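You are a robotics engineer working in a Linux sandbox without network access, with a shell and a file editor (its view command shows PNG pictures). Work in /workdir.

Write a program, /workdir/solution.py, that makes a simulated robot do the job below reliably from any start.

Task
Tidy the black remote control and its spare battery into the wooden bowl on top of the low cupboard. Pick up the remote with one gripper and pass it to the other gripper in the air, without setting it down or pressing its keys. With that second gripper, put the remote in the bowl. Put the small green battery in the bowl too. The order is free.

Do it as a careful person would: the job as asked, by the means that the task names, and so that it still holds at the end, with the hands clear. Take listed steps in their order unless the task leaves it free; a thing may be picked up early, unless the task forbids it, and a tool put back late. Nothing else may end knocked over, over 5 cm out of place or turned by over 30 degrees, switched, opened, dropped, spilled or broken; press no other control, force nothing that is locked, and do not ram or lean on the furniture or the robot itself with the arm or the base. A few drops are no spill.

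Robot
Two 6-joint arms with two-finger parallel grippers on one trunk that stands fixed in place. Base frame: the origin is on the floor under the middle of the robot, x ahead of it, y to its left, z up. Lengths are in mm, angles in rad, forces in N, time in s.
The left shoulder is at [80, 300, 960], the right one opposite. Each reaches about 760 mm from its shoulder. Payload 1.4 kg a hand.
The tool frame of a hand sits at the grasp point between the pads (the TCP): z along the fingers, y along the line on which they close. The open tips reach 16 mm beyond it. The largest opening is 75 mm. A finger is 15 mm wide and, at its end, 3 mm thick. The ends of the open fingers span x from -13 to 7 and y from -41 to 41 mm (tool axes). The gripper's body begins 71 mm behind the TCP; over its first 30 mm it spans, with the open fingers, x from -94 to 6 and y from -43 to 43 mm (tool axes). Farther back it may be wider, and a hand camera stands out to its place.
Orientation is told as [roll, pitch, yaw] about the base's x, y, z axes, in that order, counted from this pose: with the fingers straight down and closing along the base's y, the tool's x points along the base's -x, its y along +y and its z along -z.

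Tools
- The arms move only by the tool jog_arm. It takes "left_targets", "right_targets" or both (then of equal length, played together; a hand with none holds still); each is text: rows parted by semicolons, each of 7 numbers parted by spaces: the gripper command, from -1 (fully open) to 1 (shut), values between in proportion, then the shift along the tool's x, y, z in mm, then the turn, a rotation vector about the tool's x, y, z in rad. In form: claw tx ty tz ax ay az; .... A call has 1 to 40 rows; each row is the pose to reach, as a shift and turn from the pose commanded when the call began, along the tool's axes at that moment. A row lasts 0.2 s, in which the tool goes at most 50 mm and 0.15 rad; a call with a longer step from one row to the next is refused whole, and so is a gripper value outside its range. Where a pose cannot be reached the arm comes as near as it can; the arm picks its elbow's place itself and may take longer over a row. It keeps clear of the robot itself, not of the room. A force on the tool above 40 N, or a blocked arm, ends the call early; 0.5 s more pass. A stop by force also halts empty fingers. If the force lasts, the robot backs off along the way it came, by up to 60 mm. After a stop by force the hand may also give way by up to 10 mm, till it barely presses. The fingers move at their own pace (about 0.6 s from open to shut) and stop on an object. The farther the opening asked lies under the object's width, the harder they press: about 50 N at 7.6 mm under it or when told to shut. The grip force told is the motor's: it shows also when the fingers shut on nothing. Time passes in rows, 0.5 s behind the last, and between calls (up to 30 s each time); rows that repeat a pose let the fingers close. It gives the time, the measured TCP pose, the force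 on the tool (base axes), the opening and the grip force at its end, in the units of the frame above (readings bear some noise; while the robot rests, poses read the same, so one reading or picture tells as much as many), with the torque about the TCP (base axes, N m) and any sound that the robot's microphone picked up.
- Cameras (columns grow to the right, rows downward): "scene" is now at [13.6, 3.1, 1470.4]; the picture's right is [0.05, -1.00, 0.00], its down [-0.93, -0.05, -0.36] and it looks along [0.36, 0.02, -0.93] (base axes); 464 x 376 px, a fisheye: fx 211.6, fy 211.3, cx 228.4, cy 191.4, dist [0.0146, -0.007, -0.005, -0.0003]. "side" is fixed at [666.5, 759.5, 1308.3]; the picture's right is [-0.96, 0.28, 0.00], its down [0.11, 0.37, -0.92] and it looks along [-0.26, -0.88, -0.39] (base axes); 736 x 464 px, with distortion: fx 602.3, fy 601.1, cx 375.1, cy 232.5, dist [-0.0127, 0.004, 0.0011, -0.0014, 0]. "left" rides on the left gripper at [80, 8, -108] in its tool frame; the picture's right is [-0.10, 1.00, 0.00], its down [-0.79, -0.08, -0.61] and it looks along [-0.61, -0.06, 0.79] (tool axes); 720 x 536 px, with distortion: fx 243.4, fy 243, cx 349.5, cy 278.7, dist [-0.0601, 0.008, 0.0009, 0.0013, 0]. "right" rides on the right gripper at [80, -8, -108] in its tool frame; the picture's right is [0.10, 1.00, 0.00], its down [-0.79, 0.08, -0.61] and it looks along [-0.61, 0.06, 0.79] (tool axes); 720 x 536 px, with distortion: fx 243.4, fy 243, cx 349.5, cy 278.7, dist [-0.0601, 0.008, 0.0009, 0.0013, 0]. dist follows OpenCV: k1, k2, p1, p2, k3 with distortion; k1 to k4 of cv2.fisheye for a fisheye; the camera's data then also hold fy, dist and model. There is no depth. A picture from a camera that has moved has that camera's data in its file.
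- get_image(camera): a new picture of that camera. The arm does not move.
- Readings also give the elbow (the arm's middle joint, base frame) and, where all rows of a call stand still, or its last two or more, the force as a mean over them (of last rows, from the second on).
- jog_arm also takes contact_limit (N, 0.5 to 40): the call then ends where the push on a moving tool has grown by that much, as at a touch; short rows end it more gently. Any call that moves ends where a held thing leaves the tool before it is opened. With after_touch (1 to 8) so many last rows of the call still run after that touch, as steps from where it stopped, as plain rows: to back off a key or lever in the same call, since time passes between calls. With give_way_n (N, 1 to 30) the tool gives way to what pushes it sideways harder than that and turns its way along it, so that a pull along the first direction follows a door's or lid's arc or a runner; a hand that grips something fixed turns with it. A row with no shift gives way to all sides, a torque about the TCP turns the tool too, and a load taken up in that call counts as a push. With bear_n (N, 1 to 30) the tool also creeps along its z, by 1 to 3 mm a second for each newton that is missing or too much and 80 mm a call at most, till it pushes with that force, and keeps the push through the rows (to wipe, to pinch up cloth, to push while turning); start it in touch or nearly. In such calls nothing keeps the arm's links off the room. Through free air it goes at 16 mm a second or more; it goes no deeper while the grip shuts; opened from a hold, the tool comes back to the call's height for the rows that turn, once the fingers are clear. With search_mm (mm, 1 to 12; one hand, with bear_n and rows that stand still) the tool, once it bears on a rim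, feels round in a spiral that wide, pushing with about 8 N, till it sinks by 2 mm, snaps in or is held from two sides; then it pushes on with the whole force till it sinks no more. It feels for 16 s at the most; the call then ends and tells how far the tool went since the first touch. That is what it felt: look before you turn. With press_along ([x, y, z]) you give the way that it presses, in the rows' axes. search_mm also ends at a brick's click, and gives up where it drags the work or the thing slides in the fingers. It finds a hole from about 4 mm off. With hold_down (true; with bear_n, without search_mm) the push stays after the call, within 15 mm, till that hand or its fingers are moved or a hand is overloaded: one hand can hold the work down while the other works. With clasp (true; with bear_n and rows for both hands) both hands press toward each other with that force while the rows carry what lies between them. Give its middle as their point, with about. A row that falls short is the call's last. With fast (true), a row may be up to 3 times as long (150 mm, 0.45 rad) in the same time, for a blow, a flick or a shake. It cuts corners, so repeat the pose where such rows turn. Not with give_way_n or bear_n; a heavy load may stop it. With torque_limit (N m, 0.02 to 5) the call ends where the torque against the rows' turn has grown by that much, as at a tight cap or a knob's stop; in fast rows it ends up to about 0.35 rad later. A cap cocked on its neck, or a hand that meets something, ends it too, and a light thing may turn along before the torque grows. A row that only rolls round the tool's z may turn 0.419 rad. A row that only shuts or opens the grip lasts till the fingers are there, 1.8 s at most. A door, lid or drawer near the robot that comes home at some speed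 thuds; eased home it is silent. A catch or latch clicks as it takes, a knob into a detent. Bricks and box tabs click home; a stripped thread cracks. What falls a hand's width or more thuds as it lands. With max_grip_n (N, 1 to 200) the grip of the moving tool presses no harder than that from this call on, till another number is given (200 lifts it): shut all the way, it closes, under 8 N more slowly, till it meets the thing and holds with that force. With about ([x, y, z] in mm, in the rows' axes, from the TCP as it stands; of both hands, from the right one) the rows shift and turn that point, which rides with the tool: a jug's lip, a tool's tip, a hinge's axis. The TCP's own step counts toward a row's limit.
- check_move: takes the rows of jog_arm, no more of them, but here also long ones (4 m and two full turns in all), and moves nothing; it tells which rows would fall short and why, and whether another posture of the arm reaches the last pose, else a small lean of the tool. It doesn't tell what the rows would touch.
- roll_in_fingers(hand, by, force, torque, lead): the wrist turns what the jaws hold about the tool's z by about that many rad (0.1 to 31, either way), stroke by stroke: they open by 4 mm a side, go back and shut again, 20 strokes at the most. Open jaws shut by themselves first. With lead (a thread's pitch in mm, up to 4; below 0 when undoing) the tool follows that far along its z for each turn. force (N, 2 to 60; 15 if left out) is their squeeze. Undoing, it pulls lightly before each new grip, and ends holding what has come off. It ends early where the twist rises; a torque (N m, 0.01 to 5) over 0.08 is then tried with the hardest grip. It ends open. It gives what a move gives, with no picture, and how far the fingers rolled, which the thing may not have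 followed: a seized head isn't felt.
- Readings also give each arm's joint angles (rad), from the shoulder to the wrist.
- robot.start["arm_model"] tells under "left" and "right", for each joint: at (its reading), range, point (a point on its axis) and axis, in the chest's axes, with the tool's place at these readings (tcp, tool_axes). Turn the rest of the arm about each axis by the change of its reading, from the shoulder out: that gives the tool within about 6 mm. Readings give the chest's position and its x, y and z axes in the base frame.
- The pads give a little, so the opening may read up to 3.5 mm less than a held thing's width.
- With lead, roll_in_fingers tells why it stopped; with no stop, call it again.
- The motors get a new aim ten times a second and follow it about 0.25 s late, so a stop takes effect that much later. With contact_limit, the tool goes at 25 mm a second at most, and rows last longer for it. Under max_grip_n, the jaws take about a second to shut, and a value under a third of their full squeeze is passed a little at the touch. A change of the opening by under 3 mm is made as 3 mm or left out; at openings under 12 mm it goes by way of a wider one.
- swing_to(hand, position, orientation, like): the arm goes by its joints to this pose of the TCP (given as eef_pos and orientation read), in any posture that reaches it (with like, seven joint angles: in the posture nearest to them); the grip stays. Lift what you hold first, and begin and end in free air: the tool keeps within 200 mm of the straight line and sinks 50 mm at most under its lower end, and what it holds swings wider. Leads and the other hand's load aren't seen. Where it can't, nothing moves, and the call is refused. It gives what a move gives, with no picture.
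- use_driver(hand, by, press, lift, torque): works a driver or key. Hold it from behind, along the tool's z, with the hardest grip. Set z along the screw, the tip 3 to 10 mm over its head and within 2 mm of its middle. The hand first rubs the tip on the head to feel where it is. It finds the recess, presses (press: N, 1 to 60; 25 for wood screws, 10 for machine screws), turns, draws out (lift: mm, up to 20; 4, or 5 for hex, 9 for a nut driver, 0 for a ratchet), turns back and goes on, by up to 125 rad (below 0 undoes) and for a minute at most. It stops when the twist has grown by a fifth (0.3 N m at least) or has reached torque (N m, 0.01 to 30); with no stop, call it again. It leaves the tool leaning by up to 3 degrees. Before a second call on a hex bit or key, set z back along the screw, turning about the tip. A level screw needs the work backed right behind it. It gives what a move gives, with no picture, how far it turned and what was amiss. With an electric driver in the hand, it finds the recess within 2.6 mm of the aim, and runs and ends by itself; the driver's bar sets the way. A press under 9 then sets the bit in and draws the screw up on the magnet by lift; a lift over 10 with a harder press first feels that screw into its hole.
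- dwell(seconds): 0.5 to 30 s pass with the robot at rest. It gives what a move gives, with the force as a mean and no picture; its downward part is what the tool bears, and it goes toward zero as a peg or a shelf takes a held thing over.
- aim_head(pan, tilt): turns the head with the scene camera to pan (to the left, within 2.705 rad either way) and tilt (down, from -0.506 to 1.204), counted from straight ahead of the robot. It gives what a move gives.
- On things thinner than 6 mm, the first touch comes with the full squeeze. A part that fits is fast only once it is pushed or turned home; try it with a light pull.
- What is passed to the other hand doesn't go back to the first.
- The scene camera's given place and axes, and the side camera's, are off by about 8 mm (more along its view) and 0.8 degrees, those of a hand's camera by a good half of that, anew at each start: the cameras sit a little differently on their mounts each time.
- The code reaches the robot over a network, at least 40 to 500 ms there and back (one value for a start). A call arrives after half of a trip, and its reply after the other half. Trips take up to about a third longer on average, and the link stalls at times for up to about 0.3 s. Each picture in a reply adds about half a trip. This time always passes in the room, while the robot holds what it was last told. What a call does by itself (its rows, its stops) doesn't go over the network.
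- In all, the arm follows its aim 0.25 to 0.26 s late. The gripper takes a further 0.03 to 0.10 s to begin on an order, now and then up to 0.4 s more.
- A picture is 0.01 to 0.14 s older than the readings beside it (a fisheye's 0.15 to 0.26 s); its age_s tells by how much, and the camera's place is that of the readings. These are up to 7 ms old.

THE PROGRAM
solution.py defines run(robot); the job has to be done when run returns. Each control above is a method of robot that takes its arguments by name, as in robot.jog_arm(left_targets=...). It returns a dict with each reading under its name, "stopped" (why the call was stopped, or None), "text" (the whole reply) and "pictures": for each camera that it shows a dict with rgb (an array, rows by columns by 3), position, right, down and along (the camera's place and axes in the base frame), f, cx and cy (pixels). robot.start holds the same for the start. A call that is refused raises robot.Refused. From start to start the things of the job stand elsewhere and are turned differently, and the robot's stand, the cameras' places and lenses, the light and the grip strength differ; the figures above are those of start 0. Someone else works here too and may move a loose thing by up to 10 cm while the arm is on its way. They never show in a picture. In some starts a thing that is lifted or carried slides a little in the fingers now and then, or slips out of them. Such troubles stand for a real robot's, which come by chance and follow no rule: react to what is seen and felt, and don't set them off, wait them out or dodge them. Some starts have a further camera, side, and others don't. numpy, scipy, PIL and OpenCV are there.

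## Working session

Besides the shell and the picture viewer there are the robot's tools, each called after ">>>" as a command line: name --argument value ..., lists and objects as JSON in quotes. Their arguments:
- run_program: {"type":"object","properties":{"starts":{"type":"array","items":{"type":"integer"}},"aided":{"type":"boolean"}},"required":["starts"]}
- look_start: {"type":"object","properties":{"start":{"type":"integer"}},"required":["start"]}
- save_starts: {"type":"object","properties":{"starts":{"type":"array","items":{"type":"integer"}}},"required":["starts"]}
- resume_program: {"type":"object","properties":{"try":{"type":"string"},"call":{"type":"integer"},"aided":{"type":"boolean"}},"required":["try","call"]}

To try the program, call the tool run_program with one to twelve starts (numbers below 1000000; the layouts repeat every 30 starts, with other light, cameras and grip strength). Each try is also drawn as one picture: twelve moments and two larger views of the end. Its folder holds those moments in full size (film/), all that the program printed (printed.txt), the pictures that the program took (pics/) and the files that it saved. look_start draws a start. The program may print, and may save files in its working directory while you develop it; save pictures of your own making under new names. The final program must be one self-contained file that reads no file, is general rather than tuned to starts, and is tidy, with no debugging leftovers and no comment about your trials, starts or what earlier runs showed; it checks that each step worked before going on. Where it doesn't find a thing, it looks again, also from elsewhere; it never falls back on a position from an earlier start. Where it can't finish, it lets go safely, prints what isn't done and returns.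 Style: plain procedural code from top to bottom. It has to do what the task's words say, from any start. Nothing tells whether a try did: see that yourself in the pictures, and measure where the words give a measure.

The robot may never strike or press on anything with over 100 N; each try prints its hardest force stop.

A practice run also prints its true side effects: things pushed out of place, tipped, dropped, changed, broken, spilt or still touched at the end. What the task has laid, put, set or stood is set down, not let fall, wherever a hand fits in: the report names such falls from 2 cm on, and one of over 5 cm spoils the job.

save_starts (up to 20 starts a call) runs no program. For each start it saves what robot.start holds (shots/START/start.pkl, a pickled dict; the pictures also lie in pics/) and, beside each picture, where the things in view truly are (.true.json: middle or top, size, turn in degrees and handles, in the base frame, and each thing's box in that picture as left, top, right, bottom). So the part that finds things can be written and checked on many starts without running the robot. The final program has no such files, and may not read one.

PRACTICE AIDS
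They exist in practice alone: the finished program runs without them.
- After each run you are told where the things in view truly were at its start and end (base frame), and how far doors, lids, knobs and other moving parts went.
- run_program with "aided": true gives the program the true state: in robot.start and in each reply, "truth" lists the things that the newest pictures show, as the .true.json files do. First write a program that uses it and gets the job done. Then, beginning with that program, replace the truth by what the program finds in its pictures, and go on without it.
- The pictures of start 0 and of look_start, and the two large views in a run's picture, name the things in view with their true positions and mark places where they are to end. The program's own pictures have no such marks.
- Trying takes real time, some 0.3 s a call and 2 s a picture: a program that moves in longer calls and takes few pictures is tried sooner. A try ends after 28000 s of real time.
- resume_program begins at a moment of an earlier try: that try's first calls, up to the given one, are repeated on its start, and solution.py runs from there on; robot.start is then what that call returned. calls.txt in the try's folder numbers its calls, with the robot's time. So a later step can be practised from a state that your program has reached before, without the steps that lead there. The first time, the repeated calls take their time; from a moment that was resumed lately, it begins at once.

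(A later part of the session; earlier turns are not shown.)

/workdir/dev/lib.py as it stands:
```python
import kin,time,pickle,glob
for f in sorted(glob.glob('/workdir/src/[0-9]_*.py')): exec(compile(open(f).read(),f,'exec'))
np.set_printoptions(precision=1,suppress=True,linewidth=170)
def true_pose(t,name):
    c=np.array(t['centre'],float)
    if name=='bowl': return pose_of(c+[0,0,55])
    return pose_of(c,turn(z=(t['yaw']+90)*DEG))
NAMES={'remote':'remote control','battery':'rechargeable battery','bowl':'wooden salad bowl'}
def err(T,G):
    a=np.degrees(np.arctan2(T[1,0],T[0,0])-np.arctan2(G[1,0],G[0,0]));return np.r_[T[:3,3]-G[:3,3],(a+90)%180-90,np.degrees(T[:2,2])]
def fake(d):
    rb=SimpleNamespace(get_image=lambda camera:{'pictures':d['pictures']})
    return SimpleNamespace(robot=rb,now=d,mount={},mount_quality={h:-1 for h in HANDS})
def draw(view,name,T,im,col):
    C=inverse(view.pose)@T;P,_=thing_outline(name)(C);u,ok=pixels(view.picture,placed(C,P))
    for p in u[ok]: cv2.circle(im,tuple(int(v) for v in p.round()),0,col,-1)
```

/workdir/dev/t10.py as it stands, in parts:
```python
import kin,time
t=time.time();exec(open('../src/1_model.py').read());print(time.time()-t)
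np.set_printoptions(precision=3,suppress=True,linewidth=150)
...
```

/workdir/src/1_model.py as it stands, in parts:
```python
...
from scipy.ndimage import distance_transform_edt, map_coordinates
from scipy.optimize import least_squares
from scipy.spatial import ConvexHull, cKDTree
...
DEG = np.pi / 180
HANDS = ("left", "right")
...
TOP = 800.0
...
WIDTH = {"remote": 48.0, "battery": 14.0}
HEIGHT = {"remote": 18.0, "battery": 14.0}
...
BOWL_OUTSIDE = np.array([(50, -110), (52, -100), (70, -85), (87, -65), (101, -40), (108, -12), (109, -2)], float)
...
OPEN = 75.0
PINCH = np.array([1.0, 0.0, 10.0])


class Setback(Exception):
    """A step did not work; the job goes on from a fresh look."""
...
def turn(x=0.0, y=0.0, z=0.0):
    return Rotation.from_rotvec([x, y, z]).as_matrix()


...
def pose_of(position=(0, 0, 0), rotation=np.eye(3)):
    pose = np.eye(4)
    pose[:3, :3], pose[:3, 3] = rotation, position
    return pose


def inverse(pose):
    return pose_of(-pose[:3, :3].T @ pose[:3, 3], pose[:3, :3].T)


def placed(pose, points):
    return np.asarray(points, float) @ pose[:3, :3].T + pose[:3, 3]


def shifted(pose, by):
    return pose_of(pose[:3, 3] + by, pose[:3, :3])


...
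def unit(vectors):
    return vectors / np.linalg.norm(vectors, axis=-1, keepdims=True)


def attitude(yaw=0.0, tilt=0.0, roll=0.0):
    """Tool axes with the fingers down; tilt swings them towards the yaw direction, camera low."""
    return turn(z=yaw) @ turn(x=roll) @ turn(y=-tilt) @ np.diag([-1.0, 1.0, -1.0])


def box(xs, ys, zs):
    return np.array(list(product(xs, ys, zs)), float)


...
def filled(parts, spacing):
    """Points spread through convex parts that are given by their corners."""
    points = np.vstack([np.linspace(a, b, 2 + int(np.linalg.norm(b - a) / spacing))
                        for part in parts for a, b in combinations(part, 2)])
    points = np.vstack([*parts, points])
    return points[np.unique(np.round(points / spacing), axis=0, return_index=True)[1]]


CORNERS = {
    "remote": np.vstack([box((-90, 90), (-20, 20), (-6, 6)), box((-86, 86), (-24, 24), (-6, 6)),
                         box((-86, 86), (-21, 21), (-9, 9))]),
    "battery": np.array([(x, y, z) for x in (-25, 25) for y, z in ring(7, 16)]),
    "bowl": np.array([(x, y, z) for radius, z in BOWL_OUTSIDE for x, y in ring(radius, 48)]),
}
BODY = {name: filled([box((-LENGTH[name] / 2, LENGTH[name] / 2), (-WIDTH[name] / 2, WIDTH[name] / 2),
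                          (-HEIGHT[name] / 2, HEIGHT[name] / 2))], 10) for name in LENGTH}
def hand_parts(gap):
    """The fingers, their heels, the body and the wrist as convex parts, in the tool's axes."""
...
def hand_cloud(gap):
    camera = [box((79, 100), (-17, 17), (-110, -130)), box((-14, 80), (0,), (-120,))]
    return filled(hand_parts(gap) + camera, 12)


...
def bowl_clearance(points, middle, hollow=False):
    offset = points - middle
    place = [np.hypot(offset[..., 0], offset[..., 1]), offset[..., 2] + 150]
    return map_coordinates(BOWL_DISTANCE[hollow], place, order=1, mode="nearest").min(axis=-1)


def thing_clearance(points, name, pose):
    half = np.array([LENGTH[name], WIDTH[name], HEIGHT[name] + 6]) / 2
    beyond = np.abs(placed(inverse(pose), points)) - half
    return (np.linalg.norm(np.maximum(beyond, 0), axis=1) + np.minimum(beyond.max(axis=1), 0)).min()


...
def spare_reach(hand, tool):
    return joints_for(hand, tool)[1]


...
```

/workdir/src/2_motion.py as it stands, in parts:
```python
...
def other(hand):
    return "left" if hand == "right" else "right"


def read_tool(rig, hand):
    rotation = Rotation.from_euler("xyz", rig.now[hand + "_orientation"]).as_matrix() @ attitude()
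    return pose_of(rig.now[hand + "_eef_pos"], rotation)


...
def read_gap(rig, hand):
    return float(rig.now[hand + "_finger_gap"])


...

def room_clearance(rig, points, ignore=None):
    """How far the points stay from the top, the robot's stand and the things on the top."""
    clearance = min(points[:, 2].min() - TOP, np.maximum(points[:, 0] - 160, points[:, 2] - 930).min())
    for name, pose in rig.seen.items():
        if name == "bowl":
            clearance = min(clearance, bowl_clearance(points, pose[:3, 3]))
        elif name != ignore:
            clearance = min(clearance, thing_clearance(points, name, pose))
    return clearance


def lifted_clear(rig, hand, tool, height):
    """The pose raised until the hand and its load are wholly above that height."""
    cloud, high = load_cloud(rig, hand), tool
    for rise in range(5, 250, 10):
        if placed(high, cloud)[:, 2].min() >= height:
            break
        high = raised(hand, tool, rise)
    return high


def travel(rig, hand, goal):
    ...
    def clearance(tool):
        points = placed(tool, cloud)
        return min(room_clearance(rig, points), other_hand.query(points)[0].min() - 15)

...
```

View /workdir/dev/a.png

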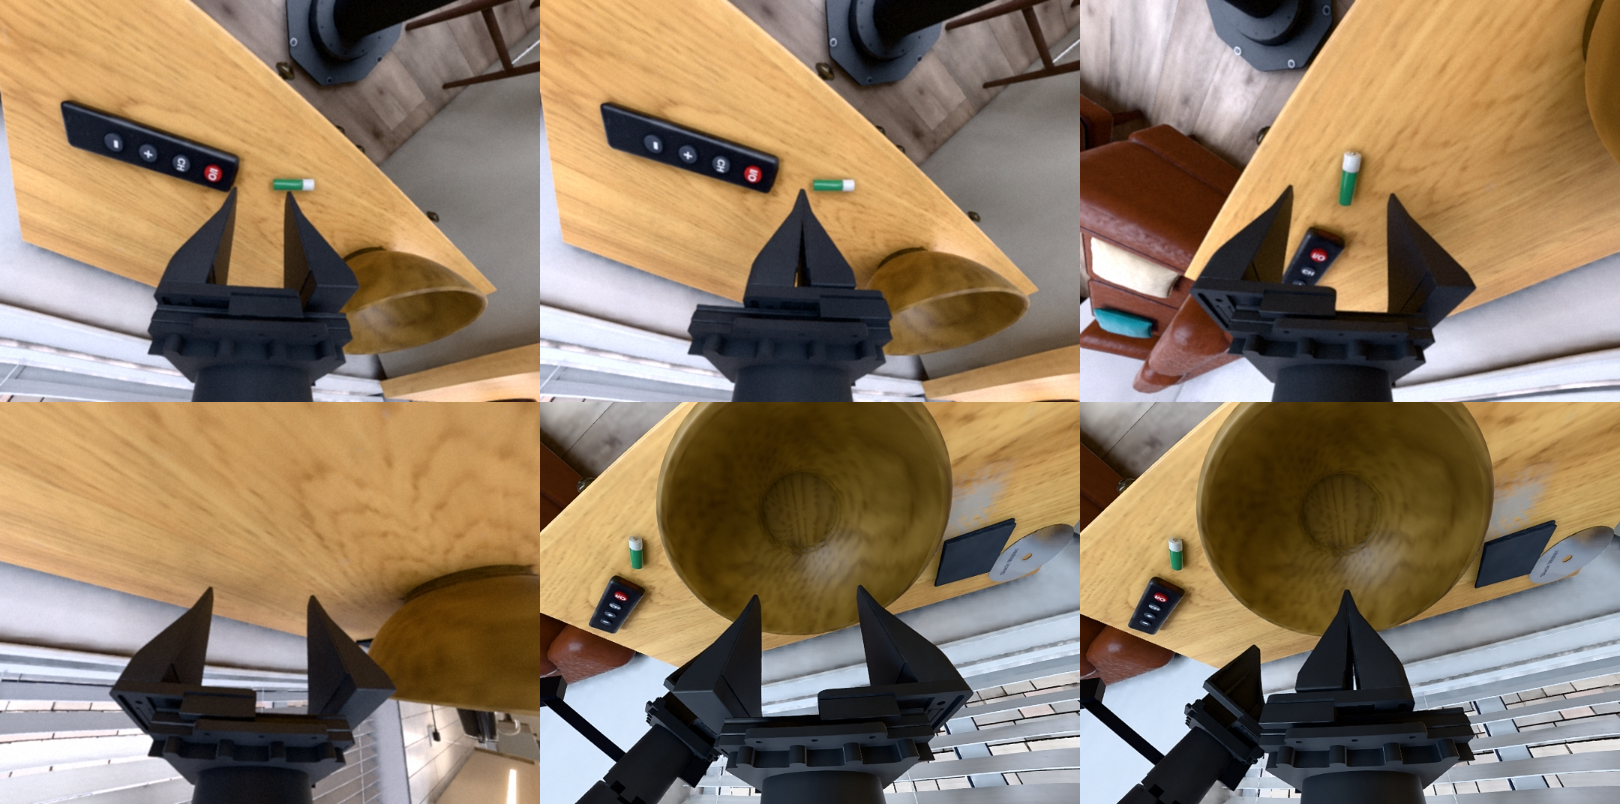

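```bash
cd /workdir/dev; df -h /workdir | tail -1; cat > t12.py <<'E'
from lib import *
from scipy.optimize import minimize
def grip(along,yaw,tilt,z):
    A=attitude(yaw,tilt*DEG); return pose_of(np.array([along,0,z])-A@np.array([0,0,0.]),A)
print('hand-hand clearance')
for ga,gt in ((68,35),(70,40),(72,45)):
    G=grip(-ga,0,gt,0); G=pose_of(G[:3,3]-G[:3,:3]@PINCH,G[:3,:3])
    tr=cKDTree(placed(G,filled(hand_parts(48),4)))
    print(ga,gt,[(a,t,round(tr.query(placed(grip(a,np.pi,t,0),filled(hand_parts(75),4)))[0].min())) for a in(55,62,68) for t in (20,25,30,35)])
print('bowl')
mid=np.zeros(3)
for a in (55,62,68):
  for t in (20,25,30,35):
    o=[]
    for slope in (0,8,16):
        g=grip(-a,0,t,0)
        best=None
        for dx in np.arange(-12,13,1.):
            for z in np.arange(-55,-10,1.):
                P=pose_of([dx,0,z],turn(y=slope*DEG))
                if bowl_clearance(placed(P,CORNERS['remote']),mid,True)>=0:
                    if best is None or z<best[2,3]: best=P
                    break
        o.append((slope,best[0,3],best[2,3],round(placed(best,CORNERS['remote'])[:,2].max()),round(float(bowl_clearance(placed(best@g,hand_cloud(60)),mid,True)))))
    print(a,t,[tuple(float(v) for v in x) for x in o])
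E
python t12.py
```

```text
/dev/vda        252G  1.6G   80G   2% /
hand-hand clearance
68 35 [(55, 20, 20), (55, 25, 26), (55, 30, 31), (55, 35, 38), (62, 20, 26), (62, 25, 32), (62, 30, 37), (62, 35, 44), (68, 20, 32), (68, 25, 37), (68, 30, 43), (68, 35, 50)]
70 40 [(55, 20, 32), (55, 25, 38), (55, 30, 43), (55, 35, 50), (62, 20, 38), (62, 25, 44), (62, 30, 49), (62, 35, 56), (68, 20, 44), (68, 25, 49), (68, 30, 55), (68, 35, 62)]
72 45 [(55, 20, 44), (55, 25, 49), (55, 30, 55), (55, 35, 62), (62, 20, 50), (62, 25, 56), (62, 30, 61), (62, 35, 69), (68, 20, 56), (68, 25, 61), (68, 30, 67), (68, 35, 74)]
bowl
55 20 [(0.0, 0.0, -36.0, -27.0, 10.0), (8.0, -5.0, -34.0, -13.0, 17.0), (16.0, -10.0, -34.0, -2.0, 17.0)]
55 25 [(0.0, 0.0, -36.0, -27.0, 6.0), (8.0, -5.0, -34.0, -13.0, 14.0), (16.0, -10.0, -34.0, -2.0, 16.0)]
55 30 [(0.0, 0.0, -36.0, -27.0, 2.0), (8.0, -5.0, -34.0, -13.0, 11.0), (16.0, -10.0, -34.0, -2.0, 14.0)]
55 35 [(0.0, 0.0, -36.0, -27.0, -4.0), (8.0, -5.0, -34.0, -13.0, 8.0), (16.0, -10.0, -34.0, -2.0, 12.0)]
62 20 [(0.0, 0.0, -36.0, -27.0, 7.0), (8.0, -5.0, -34.0, -13.0, 11.0), (16.0, -10.0, -34.0, -2.0, 12.0)]
62 25 [(0.0, 0.0, -36.0, -27.0, 4.0), (8.0, -5.0, -34.0, -13.0, 9.0), (16.0, -10.0, -34.0, -2.0, 11.0)]
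62 30 [(0.0, 0.0, -36.0, -27.0, 2.0), (8.0, -5.0, -34.0, -13.0, 7.0), (16.0, -10.0, -34.0, -2.0, 10.0)]
62 35 [(0.0, 0.0, -36.0, -27.0, -4.0), (8.0, -5.0, -34.0, -13.0, 5.0), (16.0, -10.0, -34.0, -2.0, 8.0)]
68 20 [(0.0, 0.0, -36.0, -27.0, 3.0), (8.0, -5.0, -34.0, -13.0, 5.0), (16.0, -10.0, -34.0, -2.0, 7.0)]
68 25 [(0.0, 0.0, -36.0, -27.0, 0.0), (8.0, -5.0, -34.0, -13.0, 3.0), (16.0, -10.0, -34.0, -2.0, 6.0)]
68 30 [(0.0, 0.0, -36.0, -27.0, -3.0), (8.0, -5.0, -34.0, -13.0, 2.0), (16.0, -10.0, -34.0, -2.0, 5.0)]
68 35 [(0.0, 0.0, -36.0, -27.0, -5.0), (8.0, -5.0, -34.0, -13.0, -1.0), (16.0, -10.0, -34.0, -2.0, 4.0)]
```

```bash
cd /workdir; python - <<'E'
import re
p='src/1_model.py'; s=open(p).read()
s=s.replace("from scipy.optimize import least_squares","from scipy.optimize import least_squares, minimize")
open(p,'w').write(s)
p='src/2_motion.py'; s=open(p).read()
old=s[s.index('def room_clearance'):s.index('def lifted_clear')]
new='''def clear_of_things(rig, points, ignore=None):
    """How far the points stay from the robot's stand and from the things on the top."""
    clearance = np.maximum(points[:, 0] - 160, points[:, 2] - 930).min()
    for name, pose in rig.seen.items():
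        if name != ignore:
            clearance = min(clearance, bowl_clearance(points, pose[:3, 3]) if name == "bowl"
                            else thing_clearance(points, name, pose))
    return clearance


'''
s=s.replace(old,new)
s=s.replace("return min(room_clearance(rig, points), other_hand.query(points)[0].min() - 15)","return min(points[:, 2].min() - TOP, clear_of_things(rig, points), other_hand.query(points)[0].min() - 15)")
open(p,'w').write(s)
E
cat > src/4_plan.py <<'E'

# ---------------------------------------------------------------- planning

def lack(value, wanted):
    """A cost for falling short of what is wanted."""
    return max(wanted - value, 0.0) ** 2


def cheapest(cost, starts, steps):
    """The parameters of the lowest cost, searched from the most promising starts."""
    starts = sorted((np.array(start, float) for start in starts), key=cost)[:3]
    fits = [minimize(cost, start, method="Nelder-Mead",
                     options={"initial_simplex": np.vstack([start, start + np.diag(steps)]), "maxfev": 400})
            for start in starts]
    return min(fits, key=lambda fit: fit.fun).x


def hover(tool, distance):
    """The pose from which the hand comes in: partly back along its fingers, partly up."""
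    return shifted(tool, distance * unit(np.array([0, 0, 1.0]) - tool[:3, 2]))


def grip_on(name, along, yaw, tilt, roll=0):
    """The tool's pose in a thing's axes, that far behind its middle, the tips level with its underside."""
    heading = turn(z=yaw * DEG)[:, 0]
    axes = attitude(yaw * DEG, tilt * DEG, roll * DEG)
    position = -along * heading - axes @ PINCH
    position[2] = -HEIGHT[name] / 2 - (box((-3, 8), (-WIDTH[name] / 2, WIDTH[name] / 2), (15,)) @ axes[2]).min()
    return pose_of(position, axes)


def grip_options(name, to_pass):
    """Ways to take a lying thing, each with its cost. A remote to be passed is taken close to one end."""
    if name == "battery":
        return [(grip_on(name, 0, side + skew, tilt, roll),
                 3 * (side % 180 > 0) + (skew / 18) ** 2 + (tilt / 35) ** 2 + (roll / 14) ** 2)
                for side, skew, tilt, roll in product((0, 90, 180, 270), (-30, -15, 0, 15, 30),
                                                      range(-15, 46, 10), range(-24, 25, 8))
                if side % 180 == 0 or (skew == 0 and abs(roll) < 10)]
    along, tilts, best = (68, (34, 38, 42, 46), 37) if to_pass else (53, (5, 15, 25, 35), 22)
    return [(grip_on(name, along, side, tilt, roll), ((tilt - best) / 10) ** 2 + (roll / 5) ** 2)
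            for side, tilt, roll in product((0, 180), tilts, (-9, -5, 0, 5, 9))]


def plan_grip(rig, hand, name, pose):
    """The best grip that is in reach and clear of the other things, or None."""
    cloud = hand_cloud(OPEN)
    best = (np.inf, None)
    for grip, cost in sorted(grip_options(name, hand == rig.giver), key=lambda option: option[1]):
        tool = pose @ grip
        if cost >= best[0]:
            break
        reach = min(spare_reach(hand, tool), spare_reach(hand, hover(tool, HOVER_FAR)) + 4)
        if reach < 5:
            continue
        room = min(clear_of_things(rig, placed(hover(tool, distance), cloud), name) for distance in (0, HOVER_FAR / 2))
        cost += lack(reach, 25) / 80 + lack(room, 35) / 100
        if room > 8 and cost < best[0]:
            best = (cost, grip)
    return best[1]


def plan_in_bowl(rig, hand, name):
    """The tool's pose for laying what it holds in the bowl, or None."""
    middle, grip = rig.seen["bowl"][:3, 3], inverse(rig.in_hand[hand])
    cloud = hand_cloud(5 * round(read_gap(rig, hand) / 5) + RELEASE)
    tips, rest = cloud[cloud[:, 2] > -8], cloud[cloud[:, 2] <= -8]
    ends = CORNERS[name][:, 0] < 0

    def tool_for(x, y, z, yaw, slope, roll):
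        return pose_of(middle + [x, y, z], turn(z=yaw * DEG) @ turn(y=slope * DEG) @ turn(x=roll * DEG)) @ grip

    def margins(tool):
        load = placed(tool @ rig.in_hand[hand], CORNERS[name])
        return SimpleNamespace(
            reach=min(spare_reach(hand, tool), spare_reach(hand, shifted(tool, [0, 0, 55]))),
            rest=bowl_clearance(placed(tool, rest), middle, True), tips=bowl_clearance(placed(tool, tips), middle, True),
            ends=np.array([bowl_clearance(load[end], middle, True) for end in (ends, ~ends)]),
            top=load[:, 2].max() - middle[2])

    def cost(values):
        x, y, z, _, slope, roll = values
        margin = margins(tool_for(*values))
        common = lack(margin.reach, 20) / 15 + lack(margin.rest, 18) / 10 + lack(margin.tips, 2) + lack(min(margin.ends), 0)
        if name == "battery":
            return common + ((z + 92) / 5) ** 2 + (x * x + y * y) / 400 + (slope / 25) ** 2 + (roll / 25) ** 2
        return (common + np.sum(margin.ends ** 2) + (x * x + y * y) / 60 + lack(-margin.top, 12) / 10
                + (slope / 10) ** 2 + (roll / 5) ** 2)

    depth, leans = (-85, (-30, -15, 0, 15, 30)) if name == "battery" else (-35, (0,))
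    starts = [(0, 0, depth, yaw, slope, roll) for yaw, slope, roll in product(range(0, 360, 20), leans, leans)]
    tool = tool_for(*cheapest(cost, starts, (12, 12, 5, 20, 8, 8)))
    margin = margins(tool)
    return tool if margin.reach > 3 and margin.rest > 3 and min(margin.ends) < 12 else None


def taking_grip(rig, remote):
    """The second hand's grip on the end of the remote that the first hand leaves free."""
    given = inverse(remote) @ read_tool(rig, rig.giver)
    return shifted(grip_on("remote", 53, 180 * (given[0, 3] < 0), 25), [0, 0, -6])


def plan_meeting(rig):
    """The remote's pose for the pass: low, over the bare top, and in easy reach of both hands."""
    giver, taker = rig.giver, other(rig.giver)
    given = inverse(rig.in_hand[giver])
    taken = taking_grip(rig, read_tool(rig, giver) @ rig.in_hand[giver])
    cloud = np.vstack([placed(given, hand_cloud(OPEN)), placed(taken, hand_cloud(OPEN)), BODY["remote"]])

    def remote_at(x, y, z, yaw):
        return pose_of([x, y, z], turn(z=yaw * DEG))

    def cost(values):
        remote = remote_at(*values)
        reach = min(spare_reach(hand, hover(remote @ grip, distance))
                    for hand, grip in ((giver, given), (taker, taken)) for distance in (0, HOVER_FAR))
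        body = placed(remote, BODY["remote"])
        beside_bowl = np.linalg.norm((body - rig.seen["bowl"][:3, 3])[:, :2], axis=1).min() - BOWL_OUTSIDE[-1, 0]
        return (lack(reach, 30) / 20 + lack(clear_of_things(rig, placed(remote, cloud)), 40) / 30
                + lack(beside_bowl, 35) / 60 + lack(body[:, 0].min(), 440) / 150
                + lack(values[2], TOP + 70) / 20 + ((values[2] - TOP - 70) / 40) ** 2)

    starts = product((470,), range(-180, 181, 60), (TOP + 80,), range(0, 360, 30))
    return remote_at(*cheapest(cost, starts, (20, 30, 20, 15)))
E
python - <<'E'
p='/workdir/src/1_model.py'; s=open(p).read()
s=s.replace("PINCH = np.array([1.0, 0.0, 10.0])\n","PINCH = np.array([1.0, 0.0, 10.0])\nHOVER_FAR, HOVER_NEAR = 80.0, 38.0\nRELEASE = 15.0\n")
open(p,'w').write(s)
E
cd dev; cat > t13.py <<'E'
from lib import *
import sys
def now_for(hand,tool,gap):
    return {hand+'_eef_pos':tool[:3,3],hand+'_orientation':Rotation.from_matrix(tool[:3,:3]@attitude()).as_euler('xyz'),hand+'_finger_gap':gap}
def desc(hand,T):
    A=T[:3,:3]@attitude(); y,p,r=Rotation.from_matrix(A).as_euler('ZYX',degrees=True)
    return '(%d %d %d y%d t%d r%d s%d)'%(*T[:3,3],y,-p,r,spare_reach(hand,T))
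for s in kin.SS:
    d,th=kin.load(s);t=time.time()
    rig=SimpleNamespace(giver='right',seen={n:true_pose(th[NAMES[n]],n) for n in NAMES},in_hand={},now={})
    o=[str(s)]
    for h in HANDS:
        g=plan_grip(rig,h,'battery',rig.seen['battery'])
        if g is None: o.append(h[0]+' none');continue
        o.append(h[0]+desc(h,rig.seen['battery']@g))
        rig.in_hand[h]=inverse(g);rig.now.update(now_for(h,rig.seen['battery']@g,12))
        T=plan_in_bowl(rig,h,'battery')
        if T is None: o.append('nobowl');continue
        o.append('->'+desc(h,T)+'bz%d c%d'%((T@rig.in_hand[h])[2,3]-818,bowl_clearance(placed(T,hand_cloud(30)[hand_cloud(30)[:,2]<-8]),rig.seen['bowl'][:3,3],True)));break
    del rig.seen['battery']
    g=plan_grip(rig,'right','remote',rig.seen['remote'])
    if g is None: o.append('REMOTE none');g=grip_on('remote',68,0,38)
    else: o.append('R'+desc('right',rig.seen['remote']@g))
    R=rig.seen.pop('remote');rig.in_hand['right']=inverse(g);rig.now.update(now_for('right',R@g,46))
    M=plan_meeting(rig);tk=taking_grip(rig,R)
    o.append('M'+desc('right',M@g)+desc('left',M@tk))
    rig.in_hand['left']=inverse(tk);rig.now.update(now_for('left',M@tk,46))
    T=plan_in_bowl(rig,'left','remote')
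    o.append('P none' if T is None else 'P'+desc('left',T)+'z%d c%d'%((T@rig.in_hand['left'])[2,3],bowl_clearance(placed(T,hand_cloud(60)),rig.seen['bowl'][:3,3],True)))
    print(' '.join(o),'%.1fs'%(time.time()-t))
E
python t13.py
```

```text
0 l(553 -36 816 y3 t45 r0 s42) ->(474 159 841 y24 t12 r0 s87)bz12 c16 R(620 -177 816 y-3 t38 r0 s65) M(455 -146 892 y94 t38 r0 s69)(444 -17 887 y-85 t24 r0 s49) P(435 114 885 y49 t17 r0 s63)z876 c14 1.1s
1 l(408 9 815 y-43 t4 r0 s49) ->(529 247 829 y-85 t6 r0 s47)bz3 c16 R(504 -200 816 y26 t38 r0 s139) M(474 -74 897 y93 t38 r0 s72)(467 55 892 y-86 t24 r0 s60) P(491 189 885 y49 t17 r0 s63)z876 c14 1.0s
2 l(542 -154 816 y-41 t45 r0 s8) ->(543 101 833 y-101 t7 r9 s35)bz4 c16 R(421 -199 816 y-76 t34 r0 s34) M(427 -199 885 y95 t34 r0 s64)(414 -71 879 y-84 t24 r0 s44) P(497 122 885 y-43 t17 r0 s61)z876 c14 1.1s
3 l(571 124 817 y36 t24 r-8 s50) ->(463 303 831 y110 t7 r-2 s24)bz2 c16 R(472 -20 816 y-31 t38 r0 s68) M(480 -106 877 y95 t37 r0 s74)(468 22 871 y-84 t24 r0 s55) P(398 298 885 y15 t18 r1 s111)z876 c13 1.0s
5 l(463 -94 816 y-135 t-14 r16 s29) ->(441 94 834 y-110 t7 r0 s72)bz5 c17 R(395 -385 816 y55 t38 r0 s90) M(424 -212 885 y95 t38 r0 s54)(411 -83 879 y-84 t24 r0 s38) P(416 140 885 y-67 t18 r2 s101)z876 c13 1.0s
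6 l(427 -47 816 y-141 t-14 r8 s60) ->(477 163 837 y-37 t6 r0 s67)bz9 c17 R(439 -244 816 y2 t38 r0 s94) M(453 -149 892 y94 t38 r0 s69)(442 -20 886 y-85 t25 r0 s49) P(489 212 878 y-92 t23 r0 s55)z874 c9 1.0s
7 l(479 -54 816 y-20 t24 r0 s35) ->(443 218 835 y19 t9 r0 s98)bz6 c16 R(334 -142 818 y-14 t33 r-6 s99) M(481 -88 900 y99 t33 r-6 s76)(467 39 892 y-83 t24 r0 s56) P(412 174 885 y50 t17 r0 s74)z876 c14 0.9s
8 l(483 -101 818 y27 t23 r-17 s30) ->(594 119 837 y89 t5 r-17 s28)bz7 c16 R(501 -219 816 y-39 t38 r0 s128) M(462 -137 886 y95 t38 r0 s71)(450 -8 880 y-84 t24 r0 s51) P(528 156 885 y-12 t17 r0 s46)z876 c14 1.0s
9 l none r(639 -92 817 y74 t44 r-11 s31) nobowl R(448 -307 816 y84 t38 r0 s47) M(474 -97 877 y92 t38 r0 s85)(469 31 871 y-87 t24 r0 s55) P(566 179 882 y-4 t22 r-4 s39)z878 c12 1.1s
10 l none r(662 -59 818 y98 t31 r-28 s12) nobowl REMOTE none M(462 -139 885 y95 t38 r0 s71)(450 -10 879 y-84 t24 r0 s51) P(528 140 885 y0 t18 r-2 s45)z876 c13 1.2s
11 l(539 99 815 y-131 t-15 r0 s33) ->(454 251 836 y97 t7 r0 s36)bz9 c17 R(497 -346 816 y49 t38 r0 s122) M(470 -60 897 y91 t38 r0 s76)(466 68 892 y-88 t25 r0 s65) P(394 248 885 y15 t18 r1 s108)z876 c13 0.9s
12 l(412 37 815 y-131 t-15 r0 s75) ->(508 197 836 y-105 t7 r0 s57)bz9 c17 R(531 -242 816 y61 t38 r0 s114) M(465 -119 895 y94 t37 r0 s71)(454 9 889 y-85 t24 r0 s53) P(468 139 885 y52 t17 r0 s57)z875 c14 1.0s
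13 l(540 26 816 y-2 t24 r0 s28) ->(432 232 829 y-30 t6 r0 s97)bz1 c16 R(530 -256 816 y79 t37 r0 s75) M(475 -83 897 y93 t38 r0 s72)(466 45 892 y-86 t24 r0 s57) P(409 176 885 y55 t17 r0 s74)z876 c14 1.0s
14 l(352 22 815 y-35 t4 r0 s90) ->(586 187 832 y-106 t5 r11 s34)bz5 c16 R(564 -289 820 y98 t37 r-11 s36) M(491 -127 892 y110 t37 r-11 s62)(462 0 883 y-76 t25 r0 s51) P(518 190 882 y-18 t19 r1 s74)z875 c12 1.0s
15 l(432 -51 816 y-55 t14 r0 s33) ->(481 180 831 y-65 t7 r0 s75)bz3 c16 R(466 -133 818 y-78 t33 r6 s21) M(443 -133 894 y85 t33 r6 s68)(445 -4 886 y-90 t24 r0 s50) P(447 124 885 y49 t17 r0 s58)z876 c14 1.1s
16 l(528 11 816 y-144 t-14 r8 s22) ->(490 200 837 y-2 t6 r0 s63)bz9 c16 R(429 -197 816 y114 t34 r0 s14) M(466 -108 896 y93 t34 r0 s70)(457 19 890 y-86 t24 r0 s55) P(463 153 885 y49 t17 r0 s62)z876 c14 1.0s
17 l(493 7 817 y-39 t24 r8 s66) ->(520 204 836 y91 t9 r0 s36)bz6 c16 R(503 -208 816 y-75 t34 r0 s49) M(469 -95 897 y93 t34 r0 s71)(461 33 891 y-86 t24 r0 s56) P(494 264 885 y-66 t18 r-2 s59)z876 c13 1.1s
18 l(426 -44 816 y-28 t14 r0 s41) ->(544 116 831 y62 t6 r-8 s35)bz4 c16 R(461 -210 816 y-63 t38 r0 s76) M(449 -154 893 y94 t38 r0 s70)(438 -25 887 y-85 t24 r0 s49) P(507 175 885 y-43 t17 r0 s67)z876 c14 1.1s
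19 l(557 -66 818 y20 t33 r-19 s28) ->(463 145 840 y-103 t11 r-1 s64)bz9 c16 R(426 -267 816 y61 t37 r0 s120) M(448 -162 891 y95 t38 r0 s68)(436 -33 885 y-84 t24 r0 s47) P(444 197 885 y-67 t18 r2 s94)z876 c13 1.0s
20 l(453 0 816 y0 t14 r0 s46) ->(491 238 831 y0 t7 r0 s73)bz3 c16 R(606 -239 818 y83 t41 r-6 s27) M(471 -75 899 y97 t41 r-6 s100)(466 54 892 y-87 t24 r0 s60) P(455 201 885 y39 t18 r2 s76)z877 c13 1.0s
21 l(379 73 815 y-151 t-14 r0 s28) ->(413 274 835 y-82 t7 r1 s97)bz8 c17 R(485 -117 816 y-58 t37 r0 s63) M(470 -60 897 y91 t37 r0 s76)(466 68 892 y-88 t24 r0 s65) P(396 205 885 y74 t17 r0 s59)z876 c14 0.9s
22 l(417 -114 816 y-157 t-14 r8 s33) ->(509 204 836 y-111 t7 r0 s46)bz8 c17 R(551 -179 820 y-88 t33 r10 s27) M(443 -105 896 y78 t33 r10 s67)(453 22 886 y-95 t24 r0 s52) P(493 252 885 y-78 t17 r0 s56)z876 c14 1.1s
23 l(493 21 817 y29 t14 r-8 s49) ->(508 369 832 y40 t7 r0 s58)bz3 c17 R(614 -293 816 y52 t38 r0 s42) M(467 -72 877 y90 t37 r0 s91)(467 57 871 y-89 t24 r0 s65) P(459 362 885 y15 t18 r1 s103)z876 c13 1.0s
24 l(518 -56 816 y-135 t-4 r16 s20) ->(496 177 832 y28 t8 r2 s55)bz4 c16 R(379 -274 816 y19 t37 r0 s63) M(462 -126 894 y94 t38 r0 s71)(452 3 888 y-85 t24 r0 s52) P(474 128 884 y58 t18 r0 s48)z876 c13 1.1s
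25 l(420 100 815 y-102 t-14 r0 s59) ->(438 249 828 y104 t6 r0 s20)bz1 c16 R(406 -68 816 y-26 t38 r0 s119) M(470 -60 897 y91 t37 r0 s76)(466 68 892 y-88 t24 r0 s65) P(377 248 885 y15 t18 r1 s110)z876 c13 1.0s
26 l(600 13 816 y-130 t-13 r24 s35) ->(623 210 841 y-91 t8 r20 s33)bz12 c12 R(487 -120 816 y-16 t37 r0 s140) M(477 -106 877 y93 t37 r0 s79)(468 23 871 y-86 t24 r0 s54) P(560 193 882 y-4 t20 r-2 s40)z876 c12 1.1s
27 l(506 -59 816 y-58 t35 r0 s52) ->(637 205 834 y-108 t3 r21 s33)bz6 c13 R(504 -269 818 y100 t33 r-6 s33) M(493 -112 879 y103 t33 r-6 s71)(471 14 871 y-79 t24 r0 s52) P(563 189 880 y-10 t21 r0 s41)z875 c10 1.1s
28 l(432 56 816 y-146 t-14 r-8 s40) ->(442 207 836 y28 t7 r0 s89)bz8 c17 R(383 -350 816 y85 t34 r0 s25) M(469 -96 897 y93 t34 r0 s71)(461 32 891 y-86 t24 r0 s56) P(418 162 885 y55 t17 r0 s70)z876 c14 1.1s
29 l(594 -80 817 y-94 t42 r22 s17) ->(438 268 841 y20 t12 r0 s109)bz11 c16 R(486 -213 816 y12 t37 r0 s124) M(470 -60 897 y91 t38 r0 s76)(466 68 892 y-88 t24 r0 s65) P(406 219 885 y55 t17 r0 s82)z876 c14 1.0s
34 l(516 -20 817 y41 t14 r-16 s39) ->(401 255 832 y32 t8 r-1 s109)bz3 c17 R(407 -206 816 y50 t38 r0 s95) M(470 -60 897 y91 t38 r0 s76)(466 68 892 y-88 t24 r0 s65) P(375 213 885 y55 t17 r0 s84)z876 c14 0.9s
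```

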